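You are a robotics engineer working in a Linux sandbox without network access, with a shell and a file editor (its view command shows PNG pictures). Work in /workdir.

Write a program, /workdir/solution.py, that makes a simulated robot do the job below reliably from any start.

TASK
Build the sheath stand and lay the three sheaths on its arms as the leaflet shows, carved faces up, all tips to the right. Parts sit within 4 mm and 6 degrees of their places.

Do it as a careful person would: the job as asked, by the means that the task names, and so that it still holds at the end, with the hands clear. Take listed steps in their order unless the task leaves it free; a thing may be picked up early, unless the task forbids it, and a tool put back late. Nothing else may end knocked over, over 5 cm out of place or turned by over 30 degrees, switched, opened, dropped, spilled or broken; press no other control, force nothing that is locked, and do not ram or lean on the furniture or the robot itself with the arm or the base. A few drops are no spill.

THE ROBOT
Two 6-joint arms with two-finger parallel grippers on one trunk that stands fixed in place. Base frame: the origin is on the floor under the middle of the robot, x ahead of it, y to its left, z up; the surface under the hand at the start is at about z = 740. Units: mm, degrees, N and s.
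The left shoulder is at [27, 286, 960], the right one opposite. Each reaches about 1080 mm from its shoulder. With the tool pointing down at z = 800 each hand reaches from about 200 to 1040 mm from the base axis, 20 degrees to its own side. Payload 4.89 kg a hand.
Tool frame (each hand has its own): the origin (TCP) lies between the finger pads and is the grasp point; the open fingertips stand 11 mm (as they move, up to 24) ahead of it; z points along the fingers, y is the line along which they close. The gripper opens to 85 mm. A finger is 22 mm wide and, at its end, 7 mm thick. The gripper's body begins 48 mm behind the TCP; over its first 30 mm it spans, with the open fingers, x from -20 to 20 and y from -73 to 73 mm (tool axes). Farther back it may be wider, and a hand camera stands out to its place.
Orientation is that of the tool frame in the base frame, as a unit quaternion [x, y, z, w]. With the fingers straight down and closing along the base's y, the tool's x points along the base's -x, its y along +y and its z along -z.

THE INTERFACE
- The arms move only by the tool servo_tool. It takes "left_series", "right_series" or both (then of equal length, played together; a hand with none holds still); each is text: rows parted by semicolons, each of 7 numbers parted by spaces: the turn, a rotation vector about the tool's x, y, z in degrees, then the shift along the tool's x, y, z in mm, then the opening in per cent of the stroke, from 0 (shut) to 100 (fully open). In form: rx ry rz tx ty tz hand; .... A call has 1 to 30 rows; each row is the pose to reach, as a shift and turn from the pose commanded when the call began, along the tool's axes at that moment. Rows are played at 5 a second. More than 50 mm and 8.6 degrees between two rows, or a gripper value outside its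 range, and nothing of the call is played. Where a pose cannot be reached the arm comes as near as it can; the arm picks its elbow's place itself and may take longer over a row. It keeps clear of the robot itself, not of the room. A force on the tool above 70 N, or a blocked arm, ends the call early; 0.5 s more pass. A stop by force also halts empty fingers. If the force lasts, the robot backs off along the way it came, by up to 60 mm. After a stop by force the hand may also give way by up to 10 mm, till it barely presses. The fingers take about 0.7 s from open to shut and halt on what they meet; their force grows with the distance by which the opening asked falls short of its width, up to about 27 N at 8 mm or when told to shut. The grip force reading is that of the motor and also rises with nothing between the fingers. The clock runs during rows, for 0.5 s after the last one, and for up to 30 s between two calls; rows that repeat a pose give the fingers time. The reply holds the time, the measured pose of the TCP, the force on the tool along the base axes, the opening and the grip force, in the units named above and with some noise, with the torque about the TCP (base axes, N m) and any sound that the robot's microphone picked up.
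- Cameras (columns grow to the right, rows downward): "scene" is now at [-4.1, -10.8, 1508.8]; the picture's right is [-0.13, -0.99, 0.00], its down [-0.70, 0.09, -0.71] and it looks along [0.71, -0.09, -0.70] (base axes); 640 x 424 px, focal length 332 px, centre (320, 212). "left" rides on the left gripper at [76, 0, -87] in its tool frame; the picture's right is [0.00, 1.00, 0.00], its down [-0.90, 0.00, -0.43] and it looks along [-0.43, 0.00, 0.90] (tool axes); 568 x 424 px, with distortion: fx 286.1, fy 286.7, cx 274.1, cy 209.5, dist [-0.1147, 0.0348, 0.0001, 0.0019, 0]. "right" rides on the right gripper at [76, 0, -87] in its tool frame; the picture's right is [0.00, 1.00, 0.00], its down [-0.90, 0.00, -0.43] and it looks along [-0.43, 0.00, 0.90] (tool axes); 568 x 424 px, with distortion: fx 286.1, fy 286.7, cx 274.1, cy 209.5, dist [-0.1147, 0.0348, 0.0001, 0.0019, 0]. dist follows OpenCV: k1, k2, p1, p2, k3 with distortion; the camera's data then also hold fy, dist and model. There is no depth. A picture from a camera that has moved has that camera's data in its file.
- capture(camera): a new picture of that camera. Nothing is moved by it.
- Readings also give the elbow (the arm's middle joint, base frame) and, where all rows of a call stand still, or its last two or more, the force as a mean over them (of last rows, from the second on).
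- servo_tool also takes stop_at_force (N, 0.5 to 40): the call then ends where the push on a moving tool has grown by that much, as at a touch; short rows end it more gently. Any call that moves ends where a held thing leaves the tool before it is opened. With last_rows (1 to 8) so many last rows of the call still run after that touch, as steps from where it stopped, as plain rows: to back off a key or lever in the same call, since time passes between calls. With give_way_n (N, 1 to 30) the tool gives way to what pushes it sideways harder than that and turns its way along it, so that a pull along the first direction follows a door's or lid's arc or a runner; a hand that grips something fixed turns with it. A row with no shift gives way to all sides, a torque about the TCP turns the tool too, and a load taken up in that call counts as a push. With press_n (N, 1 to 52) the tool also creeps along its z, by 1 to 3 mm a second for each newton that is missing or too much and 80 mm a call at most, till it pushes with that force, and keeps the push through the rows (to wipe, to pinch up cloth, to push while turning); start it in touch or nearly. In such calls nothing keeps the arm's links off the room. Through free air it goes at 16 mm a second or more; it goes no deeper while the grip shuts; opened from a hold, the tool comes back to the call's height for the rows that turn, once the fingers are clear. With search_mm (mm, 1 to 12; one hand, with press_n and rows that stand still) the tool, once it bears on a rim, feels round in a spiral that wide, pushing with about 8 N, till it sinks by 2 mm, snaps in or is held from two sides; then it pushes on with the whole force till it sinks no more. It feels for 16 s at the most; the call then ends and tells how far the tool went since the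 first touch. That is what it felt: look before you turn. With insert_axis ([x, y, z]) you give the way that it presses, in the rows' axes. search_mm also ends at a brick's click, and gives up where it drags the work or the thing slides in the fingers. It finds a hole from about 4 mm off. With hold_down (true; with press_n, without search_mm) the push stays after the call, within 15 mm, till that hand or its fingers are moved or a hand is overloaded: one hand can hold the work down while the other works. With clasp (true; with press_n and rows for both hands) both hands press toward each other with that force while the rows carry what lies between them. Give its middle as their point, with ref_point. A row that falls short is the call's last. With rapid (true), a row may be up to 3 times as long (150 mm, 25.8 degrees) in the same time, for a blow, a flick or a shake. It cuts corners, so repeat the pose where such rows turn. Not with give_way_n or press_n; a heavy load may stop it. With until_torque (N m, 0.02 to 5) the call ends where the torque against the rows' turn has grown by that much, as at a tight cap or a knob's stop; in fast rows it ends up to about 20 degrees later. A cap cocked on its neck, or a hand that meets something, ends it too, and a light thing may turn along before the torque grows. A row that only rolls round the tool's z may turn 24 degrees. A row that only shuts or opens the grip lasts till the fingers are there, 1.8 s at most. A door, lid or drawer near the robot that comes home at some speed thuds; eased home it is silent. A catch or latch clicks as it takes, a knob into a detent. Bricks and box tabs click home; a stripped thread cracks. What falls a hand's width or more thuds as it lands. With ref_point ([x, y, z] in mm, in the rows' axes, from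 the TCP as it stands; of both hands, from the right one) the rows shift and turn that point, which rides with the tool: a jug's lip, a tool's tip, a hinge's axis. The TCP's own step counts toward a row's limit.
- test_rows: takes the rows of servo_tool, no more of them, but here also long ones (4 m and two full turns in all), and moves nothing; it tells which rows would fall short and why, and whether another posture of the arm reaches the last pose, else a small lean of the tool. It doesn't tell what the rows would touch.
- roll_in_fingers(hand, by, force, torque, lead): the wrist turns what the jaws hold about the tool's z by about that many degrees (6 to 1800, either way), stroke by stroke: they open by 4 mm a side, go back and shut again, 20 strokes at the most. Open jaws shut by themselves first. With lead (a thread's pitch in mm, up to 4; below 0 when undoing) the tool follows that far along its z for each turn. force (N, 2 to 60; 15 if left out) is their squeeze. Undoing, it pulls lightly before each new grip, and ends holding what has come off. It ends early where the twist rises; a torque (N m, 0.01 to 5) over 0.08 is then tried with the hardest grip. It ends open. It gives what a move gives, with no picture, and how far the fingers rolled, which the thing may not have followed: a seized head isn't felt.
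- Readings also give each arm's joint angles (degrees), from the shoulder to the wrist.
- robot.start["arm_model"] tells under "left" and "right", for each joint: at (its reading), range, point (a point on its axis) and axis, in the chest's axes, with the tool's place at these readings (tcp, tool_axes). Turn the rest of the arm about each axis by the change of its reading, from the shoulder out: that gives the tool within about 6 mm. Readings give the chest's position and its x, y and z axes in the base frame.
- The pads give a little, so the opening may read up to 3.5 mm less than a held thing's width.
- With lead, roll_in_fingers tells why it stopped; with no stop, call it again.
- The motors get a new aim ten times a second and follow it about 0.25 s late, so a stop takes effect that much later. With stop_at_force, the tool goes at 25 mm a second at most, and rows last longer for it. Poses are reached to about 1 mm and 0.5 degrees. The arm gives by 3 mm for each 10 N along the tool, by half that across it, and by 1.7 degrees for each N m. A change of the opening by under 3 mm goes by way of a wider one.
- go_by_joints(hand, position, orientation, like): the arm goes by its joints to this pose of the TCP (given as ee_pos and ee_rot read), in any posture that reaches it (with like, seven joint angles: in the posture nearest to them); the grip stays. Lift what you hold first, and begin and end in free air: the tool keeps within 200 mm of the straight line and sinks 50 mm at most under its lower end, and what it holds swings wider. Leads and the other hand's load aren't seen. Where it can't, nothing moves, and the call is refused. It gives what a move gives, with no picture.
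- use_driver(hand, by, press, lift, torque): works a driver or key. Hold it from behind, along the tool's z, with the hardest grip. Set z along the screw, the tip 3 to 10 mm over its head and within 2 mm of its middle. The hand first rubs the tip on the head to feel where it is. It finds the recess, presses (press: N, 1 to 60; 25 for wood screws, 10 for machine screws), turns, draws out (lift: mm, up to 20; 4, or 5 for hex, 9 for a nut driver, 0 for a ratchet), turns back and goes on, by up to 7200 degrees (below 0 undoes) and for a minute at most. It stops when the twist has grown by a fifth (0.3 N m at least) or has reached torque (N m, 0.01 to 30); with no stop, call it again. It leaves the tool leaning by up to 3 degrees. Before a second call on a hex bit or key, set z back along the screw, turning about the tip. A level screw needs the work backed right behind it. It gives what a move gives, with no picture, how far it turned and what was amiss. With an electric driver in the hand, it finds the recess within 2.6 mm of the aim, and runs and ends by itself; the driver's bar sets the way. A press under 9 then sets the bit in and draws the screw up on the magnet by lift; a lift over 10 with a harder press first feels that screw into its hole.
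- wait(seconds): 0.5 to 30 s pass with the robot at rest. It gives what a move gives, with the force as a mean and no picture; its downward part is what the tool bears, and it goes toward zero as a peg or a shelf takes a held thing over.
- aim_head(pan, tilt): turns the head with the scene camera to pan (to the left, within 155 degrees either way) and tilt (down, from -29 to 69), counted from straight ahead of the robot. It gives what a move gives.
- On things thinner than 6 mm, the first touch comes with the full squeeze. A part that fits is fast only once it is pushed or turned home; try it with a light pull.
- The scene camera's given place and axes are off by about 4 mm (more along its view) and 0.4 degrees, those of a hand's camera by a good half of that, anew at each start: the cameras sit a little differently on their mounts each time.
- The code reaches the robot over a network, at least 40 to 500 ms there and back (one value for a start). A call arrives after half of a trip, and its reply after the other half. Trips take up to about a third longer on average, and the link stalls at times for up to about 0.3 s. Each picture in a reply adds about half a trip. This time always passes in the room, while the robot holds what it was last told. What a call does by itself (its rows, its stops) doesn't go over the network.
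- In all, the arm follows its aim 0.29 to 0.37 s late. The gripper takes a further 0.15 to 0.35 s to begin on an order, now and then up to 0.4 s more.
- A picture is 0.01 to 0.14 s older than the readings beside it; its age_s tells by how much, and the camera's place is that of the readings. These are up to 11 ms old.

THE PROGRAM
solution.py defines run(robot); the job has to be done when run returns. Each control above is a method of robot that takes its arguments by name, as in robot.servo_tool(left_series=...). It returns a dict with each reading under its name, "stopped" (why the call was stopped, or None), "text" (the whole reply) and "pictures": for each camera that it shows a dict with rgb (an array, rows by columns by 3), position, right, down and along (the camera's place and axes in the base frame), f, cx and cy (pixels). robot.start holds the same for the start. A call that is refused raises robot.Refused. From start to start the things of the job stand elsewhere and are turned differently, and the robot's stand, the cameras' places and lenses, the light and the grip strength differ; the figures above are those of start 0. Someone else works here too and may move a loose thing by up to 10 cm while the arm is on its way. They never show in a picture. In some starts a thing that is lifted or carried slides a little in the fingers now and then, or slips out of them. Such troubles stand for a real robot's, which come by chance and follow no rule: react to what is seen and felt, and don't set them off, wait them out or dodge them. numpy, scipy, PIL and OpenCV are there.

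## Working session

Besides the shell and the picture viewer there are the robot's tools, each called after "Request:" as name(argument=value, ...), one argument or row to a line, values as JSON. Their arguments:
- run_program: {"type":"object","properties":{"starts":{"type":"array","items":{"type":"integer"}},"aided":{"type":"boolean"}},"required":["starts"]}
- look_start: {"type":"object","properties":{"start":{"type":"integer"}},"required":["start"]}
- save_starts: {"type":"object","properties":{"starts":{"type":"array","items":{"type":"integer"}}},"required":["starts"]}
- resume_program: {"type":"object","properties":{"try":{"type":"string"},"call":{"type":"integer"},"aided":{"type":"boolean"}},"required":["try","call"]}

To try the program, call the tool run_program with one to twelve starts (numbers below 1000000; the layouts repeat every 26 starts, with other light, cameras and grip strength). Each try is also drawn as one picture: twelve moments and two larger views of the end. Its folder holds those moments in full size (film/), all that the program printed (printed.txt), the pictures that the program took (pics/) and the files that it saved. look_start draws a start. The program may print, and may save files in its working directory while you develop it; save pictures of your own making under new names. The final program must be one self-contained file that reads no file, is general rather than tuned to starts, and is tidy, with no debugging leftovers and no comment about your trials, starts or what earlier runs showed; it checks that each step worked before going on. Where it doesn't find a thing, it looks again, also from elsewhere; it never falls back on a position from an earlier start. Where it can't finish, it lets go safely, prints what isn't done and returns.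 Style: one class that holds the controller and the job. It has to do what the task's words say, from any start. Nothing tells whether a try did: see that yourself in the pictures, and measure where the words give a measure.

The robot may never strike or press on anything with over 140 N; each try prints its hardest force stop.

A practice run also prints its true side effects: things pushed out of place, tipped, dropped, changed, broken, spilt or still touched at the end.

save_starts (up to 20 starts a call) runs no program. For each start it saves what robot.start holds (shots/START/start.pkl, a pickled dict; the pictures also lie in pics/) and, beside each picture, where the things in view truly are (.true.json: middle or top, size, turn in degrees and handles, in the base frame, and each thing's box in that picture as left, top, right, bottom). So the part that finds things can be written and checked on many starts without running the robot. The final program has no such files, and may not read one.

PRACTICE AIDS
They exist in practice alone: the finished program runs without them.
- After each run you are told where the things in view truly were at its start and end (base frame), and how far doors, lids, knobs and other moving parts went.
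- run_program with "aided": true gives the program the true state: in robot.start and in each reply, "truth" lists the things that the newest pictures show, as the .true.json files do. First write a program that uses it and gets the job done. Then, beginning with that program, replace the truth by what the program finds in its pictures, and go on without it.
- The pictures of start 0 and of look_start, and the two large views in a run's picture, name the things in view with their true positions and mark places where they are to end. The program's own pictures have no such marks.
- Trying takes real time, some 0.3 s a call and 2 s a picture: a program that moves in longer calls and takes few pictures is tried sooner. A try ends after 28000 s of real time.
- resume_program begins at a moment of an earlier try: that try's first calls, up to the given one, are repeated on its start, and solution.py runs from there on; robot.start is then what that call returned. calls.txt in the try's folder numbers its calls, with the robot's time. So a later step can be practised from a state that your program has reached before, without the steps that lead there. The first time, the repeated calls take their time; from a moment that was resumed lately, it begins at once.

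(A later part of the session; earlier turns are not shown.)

```bash
cd /workdir && sed -n 270,790p src/40_class.py
```

```text
    def vantages(self, hand, target, parts, busy, rises, distances):
        """Tool poses from which the camera tells best how the parts lie round a target, the best first."""
        sights = [-heading(turn) * np.cos(rise) - EZ * np.sin(rise)
                  for turn in range(0, 360, 15) for rise in np.radians(rises)]
        places = np.array([facing(sight, -EZ, target - sight * far) for sight in sights for far in distances])
        tools = places[:, None] @ np.array([pose(turn=EZ * roll) for roll in range(0, 360, 30)]) @ inverse(CAMERA)
        q = joints(hand, tools)
        costs = np.where(leeway(q) > 6, effort(q, joints(hand, self.tool[hand])) / 30, np.inf)
        reached = np.isfinite(costs)
        costs[reached] += np.where(room_at(hand, tools[reached], np.full(reached.sum(), self.opening[hand]),
                                           np.concatenate([self.things(), busy]), 25) > 19, 0, np.inf)
        tools, costs = tools[np.arange(len(tools)), costs.argmin(1)], costs.min(1)
        order = np.argsort(costs)[:min(np.isfinite(costs).sum(), 120)]
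        for part in parts:
            guess, point = self.guess(part), carry(inverse(part.T), target)
            screens = np.concatenate([guess.screens, self.arm(OTHER[hand])])
            known = guess.firm + weights_from(self.lens, self.tool[OTHER[hand]] @ CAMERA, part.model, part.T, screens) / 4
            for k in order:
                own = np.concatenate([screens, placed(tools[k], hand_boxes(self.opening[hand]))])
                costs[k] += doubt(known + weights_from(self.lens, tools[k] @ CAMERA, part.model, part.T, own), point)
        return tools[order[np.argsort(costs[order])]]

    def take_vantage(self, hand, target, parts, busy, rises=(22, 36, 50, 65), distances=(170, 220, 280)):
        """Takes the hand to where it sees the parts round a target well. Returns whether it found such a place."""
        for tool in self.vantages(hand, target, parts, busy, rises, distances)[:8]:
            way = self.route_to(hand, tool)
            if way is not None:
                self.follow(hand, way + [tool])
                return True
        return False

    # ------------------------------------------------------------ taking things up

    def placings(self, hand, grips, goals, way, fixed, enough=40):
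        """Cost of setting a part down with each grip, and the goal that is best for it."""
        tools = (goals[:, None] @ grips.tools).reshape(-1, 4, 4)
        costs = strain(hand, tools, np.tile(grips.widths, len(goals)), way, fixed,
                       np.tile(grips.costs, len(goals)) + effort(joints(hand, tools), joints(hand, PARKED[hand])) / 6,
                       enough).reshape(len(goals), -1)
        return costs.min(0), costs.argmin(0)

    def meeting(self, part, giver, grip, width, takes, fixed, start):
        """The best way to hand a part over: cost, the part's pose, and the taker's grip and width; or None."""
        taker = OTHER[giver]
        giving = np.concatenate([placed(backed(grip, back), hand_boxes(width + extra))
                                 for back, extra in ((0, 0), (0, PLAY), (30, PLAY), (STANDOFF, PLAY))])
        gap = np.min([gaps(hands_at(backed(takes.tools, back), takes.widths + PLAY), giving, 40)
                      for back in (0, STANDOFF)], axis=0)
        costs = np.where(gap > 12, takes.costs + 40 / np.maximum(gap, 1), np.inf)
        best = np.argsort(costs)[:min(np.isfinite(costs).sum(), 8)]
        poses = np.array([shifted(TURNS, (self.zone[0][0] + x, self.site[1, 3] + y, z))
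                          for x in (70, 130) for y in (-130, 0, 130) for z in (880, 950, 1030)]).reshape(-1, 4, 4)
        q = joints(giver, poses @ grip)
        reached = np.minimum(leeway(q), leeway(joints(giver, backed(poses @ grip, STANDOFF)))) > 8
        poses, first = poses[reached], effort(q[reached], start) / 4 + (poses[reached, 2, 3] - TABLE) / 150
        options = []
        for k in best:
            tools = poses @ takes.tools[k]
            q = joints(taker, tools)
            total = first + costs[k] + effort(q, takes.ends[k]) / 4
            total[np.minimum(leeway(q), leeway(joints(taker, backed(tools, STANDOFF)))) < 8] = np.inf
            options += [(total[n], n, k) for n in np.argsort(total)[:25] if np.isfinite(total[n])]
        for cost, n, k in sorted(options):
            arms = [np.concatenate([limb(hand, backed(poses[n] @ tool, back), wide + PLAY) for back in (0, STANDOFF)])
                    for hand, tool, wide in ((giver, grip, width), (taker, takes.tools[k], takes.widths[k]))]
            both = np.concatenate([*arms, placed(poses[n], part.model.boxes)])
            bulk = np.concatenate([arms[0][len(hand_boxes(0)) - 6:len(arms[0]) // 2], arms[0][-11:]])
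            if lowest(both) > TABLE + 45 and gaps(both[None], fixed)[0] > 25 and gaps(bulk[None], arms[1], 40)[0] > 30:
                return Record(cost=cost, T=poses[n], grip=takes.tools[k], width=takes.widths[k])
        return None

    def takings(self, hand, part, goals, way, fixed):
        """The grips with which a hand could set the part down, with its joint angles as it does so."""
        grips = grips_of(part.name)
        costs, best = self.placings(hand, grips, goals, way, fixed, 200)
        takes = subset(Record(tools=grips.tools, widths=grips.widths, costs=costs), np.isfinite(costs))
        takes.ends = joints(hand, goals[best[np.isfinite(costs)]] @ takes.tools)
        return takes

    def pickings(self, hand, part, fixed, enough=400):
        """The grips with which a hand could take a part from the table."""
        grips = grips_from_above(part.name, part.T)
        tools = part.T @ grips.tools
        grips.costs = strain(hand, tools, grips.widths, LIFT, fixed,
                             grips.costs + effort(joints(hand, tools), joints(hand, PARKED[hand])) / 6, enough)
        return subset(grips, np.isfinite(grips.costs))

    def choose_grip(self, parts, goals, way):
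        """Which part to take up, and how, so that it can go to a goal directly or through the other hand."""
        picks = [(part, hand, self.pickings(hand, part, self.things(part))) for part in parts for hand in HANDS]
        picks = [(part, hand, grips) for part, hand, grips in picks if len(grips.costs)]
        options = []
        for n, (part, hand, grips) in enumerate(picks):
            costs = self.placings(hand, grips, goals, way, self.things(part))[0]
            options += [(costs.min(), n, costs.argmin())] if np.isfinite(costs.min()) else []
        if not options or min(options)[0] > 12:
            for n, (part, hand, grips) in enumerate(picks):
                fixed = self.things(part)
                takes = self.takings(OTHER[hand], part, goals, way, fixed)
                plans = ((k, self.meeting(part, hand, grips.tools[k], grips.widths[k], takes, fixed,
                                          joints(hand, part.T @ grips.tools[k])))
                         for k in np.argsort(grips.costs)[:60 * bool(len(takes.costs))])
                options += islice(((grips.costs[k] + plan.cost, n, k) for k, plan in plans if plan), 6)
        if not options:
            raise RuntimeError(f"no way to take the {parts[0].name}")
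        _, n, k = min(options)
        part, hand, grips = picks[n]
        return part, hand, grips.tools[k], grips.widths[k]

    def close_on(self, hand, part, place, grip, width):
        """Moves the open fingers in along themselves and shuts them on the part."""
        tool, opening = place @ grip, self.opening[hand]
        self.settle(hand, backed(tool, 28), np.zeros((1, 3)), 1.0, tool[:3, 2])
        if self.push(hand, (tool - self.tool[hand])[:3, 3], 8, 5):
            self.glide(hand, backed(tool, STANDOFF))
            raise RuntimeError(f"the fingers met something on their way to the {part.name}")
        off = inverse(self.tool[hand]) @ tool
        self.set_opening(hand, 0)
        if not -4.5 < self.width[hand] - width < 2.5:
            self.set_opening(hand, opening)
            self.glide(hand, backed(tool, STANDOFF))
            raise RuntimeError(f"the fingers did not close on the {part.name}")
        part.hand, part.width = hand, self.width[hand]
        part.held = pose(off[:3, 3] * (1, 0, 1), turn_of(off) * (0, 1, 0)) @ inverse(grip)
        part.T = self.tool[hand] @ part.held

    def take(self, part, hand, grip, width):
        """Grips a lying part after a look from right above it. Returns False if that shows it has moved."""
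        before = part.T
        self.opening[hand] = width + PLAY
        self.travel(hand, backed(before @ grip, STANDOFF), [before @ grip])
        self.observe([self.view(hand)])
        if self.missing():
            raise RuntimeError(f"the {self.missing()[0].name} is not where it was")
        if max(apart(before, part.T)) > 12 or room_at(hand, (part.T @ grip)[None], [width + PLAY], self.things(part))[0] < 0:
            return False
        self.close_on(hand, part, part.T, grip, width)
        return True

    def pick(self, parts, goals, way):
        """Takes one of the parts up from the table."""
        for _ in range(4):
            part, hand, grip, width = self.choose_grip(parts, goals, way)
            if self.take(part, hand, grip, width):
                self.glide(hand, shifted(self.tool[hand], LIFT[-1]), 15)
                return part
        raise RuntimeError(f"the {parts[0].name} keeps moving")

    def check_hold(self, part, views):
        """Finds how a held part really lies in the fingers."""
        best = refit(self.guess(part), views, [pose((x, 0, z), EY * turn) @ part.held
                                               for x, z, turn in product((-6, 0, 6), (-6, 0, 6), (-8, 0, 8))])
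        part.held, part.T = best.T, self.tool[part.hand] @ best.T
        return best.score

    def hand_over(self, part, goals, way):
        """Passes a part to the other hand, in a grip with which that can set it down."""
        giver, taker, fixed = part.hand, OTHER[part.hand], self.things(part)
        takes = self.takings(taker, part, goals, way, fixed)
        plan = self.meeting(part, giver, inverse(part.held), part.width, takes, fixed,
                            joints(giver, self.tool[giver])) if len(takes.costs) else None
        if plan is None:
            raise RuntimeError(f"no way to hand the {part.name} over")
        self.park(taker)
        self.travel(giver, plan.T @ inverse(part.held))
        self.opening[taker] = plan.width + PLAY
        self.travel(taker, backed(part.T @ plan.grip, STANDOFF))
        self.check_hold(part, [self.view(hand) for hand in HANDS])
        width = part.width
        self.close_on(taker, part, part.T, plan.grip, plan.width)
        self.set_opening(giver, width + PLAY + 2)
        self.glide(giver, backed(self.tool[giver], STANDOFF))

    def goal_for(self, part, goals, way):
        """Index of the goal that suits the present grip best, or None."""
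        grip = Record(tools=inverse(part.held)[None], widths=np.array([part.width]), costs=np.zeros(1))
        costs, best = self.placings(part.hand, grip, goals, way, self.things(part))
        return best[0] if np.isfinite(costs[0]) else None

    def fetch(self, parts, goals, way):
        """Gets one of the parts into a hand that can bring it to a goal. Returns it and that goal's index."""
        for other in self.parts:
            if other.hand and other not in parts:
                self.put_aside(other)
        part = next((part for part in parts if part.hand), None) or self.pick(parts, goals, way)
        for _ in range(3):
            index = self.goal_for(part, goals, way)
            if index is not None:
                return part, index
            self.hand_over(part, goals, way)
        raise RuntimeError(f"no grip on the {part.name} suits")

    def let_go(self, part, play):
        """Opens the fingers and draws the hand back."""
        hand, part.hand = part.hand, None
        self.set_opening(hand, part.width + play)
        self.glide(hand, backed(self.tool[hand], STANDOFF), 15)

    # ------------------------------------------------------------ making room

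    def set_down(self, part, goals):
        """Brings a part to one of some places on the table."""
        goal = goals[self.fetch([part], goals, LIFT)[1]]
        hand = part.hand
        self.travel(hand, shifted(goal, LIFT[-1]) @ inverse(part.held), [goal @ inverse(part.held)])
        self.check_hold(part, [self.view(hand)])
        self.glide(hand, shifted(goal, EZ * 10) @ inverse(part.held), 12)
        self.push(hand, -EZ * 11, 7)
        self.let_go(part, PLAY + 1)
        part.T = goal
        self.observe([self.view(hand)])

    def put_aside(self, part):
        """Lays a part on a free place, away from the stand."""
        places = level_grid((self.zone[0][0] + 25, 960), (self.zone[0][1], self.zone[1][1]), 25.0).reshape(-1, 3)
        spots = np.concatenate([shifted(np.tile(lying(part.model, part.model.rests[0], (0, 0), turn), (len(places), 1, 1)),
                                        places * (1, 1, 0)) for turn in range(0, 360, 30)])
        boxes = placed(spots, part.model.boxes)
        room = gaps(boxes, np.concatenate([self.things(part), self.reserved]), 40)
        inside = (boxes[..., 0, 3] - np.abs(boxes[..., 0, :3] * boxes[..., 4]).sum(-1)).min(1) > self.zone[0][0]
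        far, turn = apart(part.T, spots)
        costs = np.where(inside & (room > 15), far + turn - 10 * room + np.maximum(spots[:, 0, 3] - 850, 0) * 3, np.inf)
        if np.isinf(costs.min()):
            raise RuntimeError(f"no free place for the {part.name}")
        self.set_down(part, spots[np.argsort(costs)[:min(np.isfinite(costs).sum(), 12)]])

    def well_sited(self, T):
        """Whether a base at T faces the robot where both hands can work on it."""
        return (T[0, 3] < 932 and abs(T[1, 3]) < 135 and -T[1, 0] > np.cos(np.radians(28))
                and gaps(placed(T, self.base.model.core)[None], self.room)[0] > 25)

    def plan_slide(self):
        """How to slide the base to a good site, or else toward one, with few things in the way."""
        base = self.base
        turns = (np.arange(-200, 201, 10) - (turn_of(base.T)[2] + 90) % 10)
        moves = np.array(list(product(np.arange(800, 981, 15) - base.T[0, 3], np.arange(-120, 121, 20) - base.T[1, 3], turns)))
        poses = slides(base.T, moves, 11)
        boxes, sites = placed(poses, base.model.core)[:, :, 0], poses[:, -1]
        askew = np.degrees(np.arccos(np.clip(-sites[:, 1, 0], -1, 1)))
        costs = (np.abs(sites[:, 0, 3] - 860) / 60 + np.abs(sites[:, 1, 3]) / 100 + askew / 10 + np.abs(moves[:, 2]) / 200
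                 + 30 * ((askew > 15) | (sites[:, 0, 3] > 925)))
        for part in self.lying_parts()[1:]:
            costs += grazes(boxes, placed(part.T, part.model.boxes)) * (3 + part.model.half.max() / 30)
        costs[grazes(boxes, self.room) | (gaps(boxes[:, -1:], self.room, 50) < 45)] = np.inf
        picks = [(hand, self.pickings(hand, base, self.things(base))) for hand in HANDS]
        for k in np.argsort(costs)[:np.isfinite(costs).sum()]:
            for hand, grips in picks:
                tools = poses[k] @ grips.tools[:, None]
                q = joints(hand, np.concatenate([tools, backed(tools[:, -1:], STANDOFF)], 1))
                fits = (leeway(q).min(1) > 4) & (np.abs(np.diff(q, axis=1)).max((1, 2)) < 60)
                for n in sorted(np.nonzero(fits)[0], key=lambda n: grips.costs[n] + 20 * grips.tools[n, 2, 2]):
                    if room_at(hand, tools[n], np.full(11, grips.widths[n] + PLAY), self.room).min() > 10:
                        return Record(move=moves[k], poses=poses[k], hand=hand, grip=grips.tools[n], width=grips.widths[n])
        raise RuntimeError("no way to slide the base")

    def slide_base(self, plan):
        """Pinches the base between a mortise and its end, and slides it over the table."""
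        base, hand = self.base, plan.hand
        self.park(OTHER[hand])
        if self.take(base, hand, plan.grip, plan.width):
            count = 3 + int(max(np.linalg.norm(plan.move[:2]) / 4, abs(plan.move[2]) / 3))
            poses = slides(base.T, plan.move[None], count)[0]
            self.follow(hand, shifted(poses, EZ) @ inverse(base.held))
            self.let_go(base, PLAY + 1)
            base.T = poses[-1]
            self.observe([self.view(hand)])

    def in_the_way(self, poses):
        """A lying part that bars the base's way, or that could not be taken up once the stand has grown; or None."""
        boxes = placed(poses, self.base.model.core)[:, 0]
        for part in self.lying_parts()[1:]:
            if grazes(boxes[None], placed(part.T, part.model.boxes))[0]:
                return part
            if self.well_sited(self.site) and apart(part.T, self.site)[0] < 330:
                last = max(k for k, step in enumerate(STEPS) if step.name == part.name)
                fixed = np.concatenate([self.room, boxes[-1:]] + [placed(self.site @ step.seat, KIT[step.name].boxes)
                                                                  for step in STEPS[:last]])
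                if not any((self.pickings(hand, part, fixed, 10).costs < 6).any() for hand in HANDS):
                    return part
        return None

    def prepare_site(self):
        """Takes one step toward a base that faces the robot, with room to work round it."""
        plan = None if self.well_sited(self.base.T) else self.plan_slide()
        poses = plan.poses if plan else self.base.T[None]
        self.site = poses[-1]
        self.reserved = np.concatenate([placed(poses, self.base.model.core)[:, 0],
                                        [box((-190, 190), (-150, 300), (-14, 200), self.site)]])
        part = self.in_the_way(poses)
        if part:
            self.put_aside(part)
        elif plan:
            self.slide_base(plan)
        else:
            self.ready = True

    # ------------------------------------------------------------ building

    def sitter(self, step):
        """The part that has been brought to a step's seat, or None."""
        return next((part for part in self.parts if part.step is step), None)

    def hosts_of(self, step):
        """The parts that take or bear a step's part."""
        if step.name == "upright":
            return [self.base]
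        return [self.sitter(post) for post in STEPS[:2] if post.seat[0, 3] * step.seat[0, 3] >= 0]

    def frame_of(self, step):
        """The base's frame, going by the parts that bear a step's part."""
        if step.name == "upright":
            return self.base.T
        hosts = self.hosts_of(step)
        frames = [host.T @ inverse(host.seat) for host in hosts]
        if len(hosts) == 1:
            return frames[0]
        left, right = (carry(frame, step.seat[:3, 3] + EX * host.seat[0, 3]) for frame, host in zip(frames, hosts))
        return facing(EZ, np.cross(EZ, right - left), (left + right) / 2) @ pose(-step.seat[:3, 3])

    def align(self, part, step):
        """Measures a held part and the parts that are to take it, with both cameras."""
        views, hosts = [self.view(hand) for hand in HANDS], self.hosts_of(step)
        self.check_hold(part, views)
        self.follow_base(views)
        guesses = [self.guess(one) for one in (part, *hosts)]
        self.calibrate(guesses, views, (6, 5, 4, 3, 2, 2))
        for one, guess in zip((part, *hosts), guesses):
            if guess.score < SURE * .8:
                raise RuntimeError(f"the {one.name} is not seen where it should be")
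        part.held, part.T = guesses[0].T, self.tool[part.hand] @ guesses[0].T
        for host, guess in zip(hosts, guesses[1:]):
            self.put(host, guess.T)

    def follow_base(self, views):
        """Measures the base anew if the views show that it has moved, and takes all on it to be in its seat."""
        still, moved = self.guess(self.base), self.guess(self.base)
        still.firm = firmness(.08, .03)
        fit([still, moved], views, SEEK)
        self.put(self.base, moved.T if moved.sight > .3 and moved.score > max(still.score + .15, SURE) else self.base.T)

    def rock_in(self, part, step, aim):
        """Eases the rail off the uprights' tops into their slots: one lower edge first, up to the wall, then righted."""
        hand, frame = part.hand, self.frame_of(step)

        def tool(side, y, z, tilt):
            edge = pose(aim[:3, 3] - EY * 6 * side)
            return frame @ edge @ pose((0, y * side, 13 + z), EX * tilt * side) @ inverse(edge) @ aim @ inverse(part.held)

        side = max((1, -1), key=lambda side: room_at(hand, tool(side, 2, 0, 10)[None], [part.width],
                                                     self.arm(OTHER[hand]), 60)[0])
        self.glide(hand, shifted(self.tool[hand], EZ * 3), 3)
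        self.settle(hand, tool(side, 2, 3, 10), carry(part.held, step.joint.tips), .7, EZ)
        self.push(hand, -EZ * 5.5, 2.5)
        self.servo(hand, [tool(side, *row) for row in (
            (1, -1.8, 10), (0, -1.8, 10), (-1, -1.8, 10), (-2, -1.8, 10), (-2, -2.4, 9), (-2, -3, 8), (-2, -3.6, 6),
            (-1.5, -4.3, 4), (-1, -5, 2), (0, -6, 0), (0, -6, 0))], stop_at_force=6)

    def insert(self, part, step, aim):
        """Pushes a held part home. Where it catches, it is drawn out and tried a little to the side."""
        hand, fitting = part.hand, step.joint
        out = self.frame_of(step)[:3, :3] @ fitting.out

        def short():
            return ((carry(part.T, fitting.tips) - carry(self.frame_of(step) @ aim, fitting.tips)) @ out).max()

        for attempt in range(14):
            if attempt % 2 == 0 and attempt:
                self.align(part, step)
            aside = carry(facing(fitting.out, EX), heading(137.5 * attempt)) * .38 * np.sqrt(attempt)
            hover = self.frame_of(step) @ shifted(aim, fitting.way[0] + aside)
            self.settle(hand, hover @ inverse(part.held), carry(part.held, fitting.tips), .55, out)
            for again in range(3):
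                self.push(hand, -out * (short() + fitting.beyond), fitting.force)
                if step.name == "rail" and 8 < short() < 17 and not again:
                    self.rock_in(part, step, aim)
                    self.push(hand, -out * (short() + fitting.beyond), fitting.force)
                if short() > 3:
                    break
                self.align(part, step)
                if short() < 2:
                    return
            self.glide(hand, shifted(self.tool[hand], out * (fitting.depth + 4 - short())), 4)
        raise RuntimeError(f"the {part.name} does not go in")

    def inspect(self, steps, views):
        """Measures how the parts of these steps sit. One that is not seen twice running counts as missing."""
        self.follow_base(views)
        for step in filter(self.sitter, STEPS[:2] + [step for step in steps if step.name != "upright"]):
            part = self.sitter(step)
            part.T = seat = self.frame_of(step) @ part.seat
            guess = refit(self.guess(part), views, [seat @ pose(axis * mm) for axis in np.eye(3) for mm in (-5, 5)])
            seen = guess.score > SURE * .8
            part.T = guess.T if seen else seat
            part.miss = carry(inverse(seat) @ part.T, step.joint.tips) - step.joint.tips
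            if step in steps and (seen or guess.sight > .4):
                if not seen and not part.sits:
                    self.lose(part)
                part.sits = seen and np.linalg.norm(part.miss, axis=1).max() < 3.2

    def look_over(self, steps):
        """Inspects mounted parts from where both hands see them well."""
        parts = [self.sitter(step) for step in steps]
        target = np.mean([part.T[:3, 3] for part in parts], axis=0)
        for hand in HANDS:
            self.opening[hand] = STROKE
            self.park(hand)
        for hand in HANDS:
            self.take_vantage(hand, target, parts[-2:], NOTHING, (20, 35, 50), (200, 250) if len(parts) < 3 else (290, 330))
        self.inspect(steps, [self.view(hand) for hand in HANDS])

    def regrip(self, part, step, way):
        """Takes hold again of a mounted part that does not sit right."""
        grips, place = grips_of(part.name), part.T @ step.joint.lean
        costs = {hand: self.placings(hand, grips, place[None], way, self.things(part))[0] for hand in HANDS}
        hand = min(HANDS, key=lambda hand: costs[hand].min() + apart(self.tool[hand], place)[0] / 100)
        if np.isinf(costs[hand].min()):
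            raise RuntimeError(f"no way to take the {part.name} again")
        k = costs[hand].argmin()
        self.opening[hand] = grips.widths[k] + step.joint.release
        self.travel(hand, backed(place @ grips.tools[k], STANDOFF), [place @ grips.tools[k]])
        self.close_on(hand, part, place, grips.tools[k], grips.widths[k])
        part.seat = part.step = None

    def mount(self, step):
        """One of the leaflet's steps: takes a part to its seat, lets go and looks how it sits."""
        fitting, part = step.joint, self.sitter(step)
        way = fitting.way @ self.base.T[:3, :3].T
        if part:
            seat, shifts = part.seat, []
            self.regrip(part, step, way)
        else:
            seats, shifts = step.seat @ KIT[step.name].twins, fitting.way[::-1]
            loose = [part for part in self.parts if part.name == step.name and part.step is None]
            part, k = self.fetch(loose, self.frame_of(step) @ seats @ fitting.lean, way)
            seat = seats[k]
        hand, aim = part.hand, seat @ fitting.lean

        def tool(shift):
            return self.frame_of(step) @ shifted(aim, shift) @ inverse(part.held)

        tools = [tool(shift) for shift in (0, *fitting.way)]
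        if len(shifts):
            self.travel(hand, tools[-1], tools)
        busy = np.concatenate([limb(hand, T, part.width + PLAY) for T in (backed(tools[0], STANDOFF), *tools)])
        target = carry(self.frame_of(step) @ shifted(aim, fitting.way[0]), fitting.tips.mean(0))
        self.take_vantage(OTHER[hand], target, [part, *self.hosts_of(step)], busy)
        self.align(part, step)
        for shift in shifts[:-1] if len(shifts) > 2 else ():
            self.glide(hand, tool(shift), 10)
        try:
            self.insert(part, step, aim)
        except RuntimeError:
            for shift in fitting.way:
                self.glide(hand, tool(shift), 5)
            raise
        self.let_go(part, fitting.release)
        part.seat, part.step, part.sits = seat, step, True
        self.inspect([step], [self.view(h) for h in HANDS])

    def undone(self):
        return [step for step in STEPS if not (self.sitter(step) and self.sitter(step).sits)]

    # ------------------------------------------------------------ the whole job

    def advance(self):
        """Does the next piece of the work."""
        if self.zone is None:
            self.survey()
        elif self.missing():
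            self.look_around()
        elif not self.ready:
            self.prepare_site()
        elif not self.undone():
            self.look_over(STEPS)
            self.reviewed = not self.undone()
        else:
            step = self.undone()[0]
            if self.sitter(step):
                self.look_over([step])
            if step in self.undone() and not self.missing():
                self.mount(step)

    def recover(self, again):
        """Gets the hands clear after a trouble; if it has come again, starts afresh with empty hands and a new look."""
        for hand in HANDS:
            if not self.load_of(hand):
                self.set_opening(hand, max(self.opening[hand], 25))
                self.park(hand)
        if again:
            for hand in HANDS:
                if self.load_of(hand):
                    self.put_aside(self.load_of(hand))
            self.observe(self.overview())

    def run(self):
        troubles, last = 0, None
        for _ in range(70):
            if self.reviewed or troubles > 14:
                break
            try:
                self.advance()
            except (RuntimeError, self.robot.Refused) as trouble:
                print("Trouble:", trouble)
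                again, last, troubles = last == len(self.undone()), len(self.undone()), troubles + 1
                with suppress(RuntimeError, self.robot.Refused):
                    self.recover(again)
        for hand in HANDS:
            with suppress(RuntimeError, self.robot.Refused):
                if self.load_of(hand):
                    self.put_aside(self.load_of(hand))
                self.park(hand)
        print("Not done: " + ", ".join(step.name for step in self.undone()) if self.undone() else "The stand is built.")


def run(robot):
    StandBuilder(robot).run()
```

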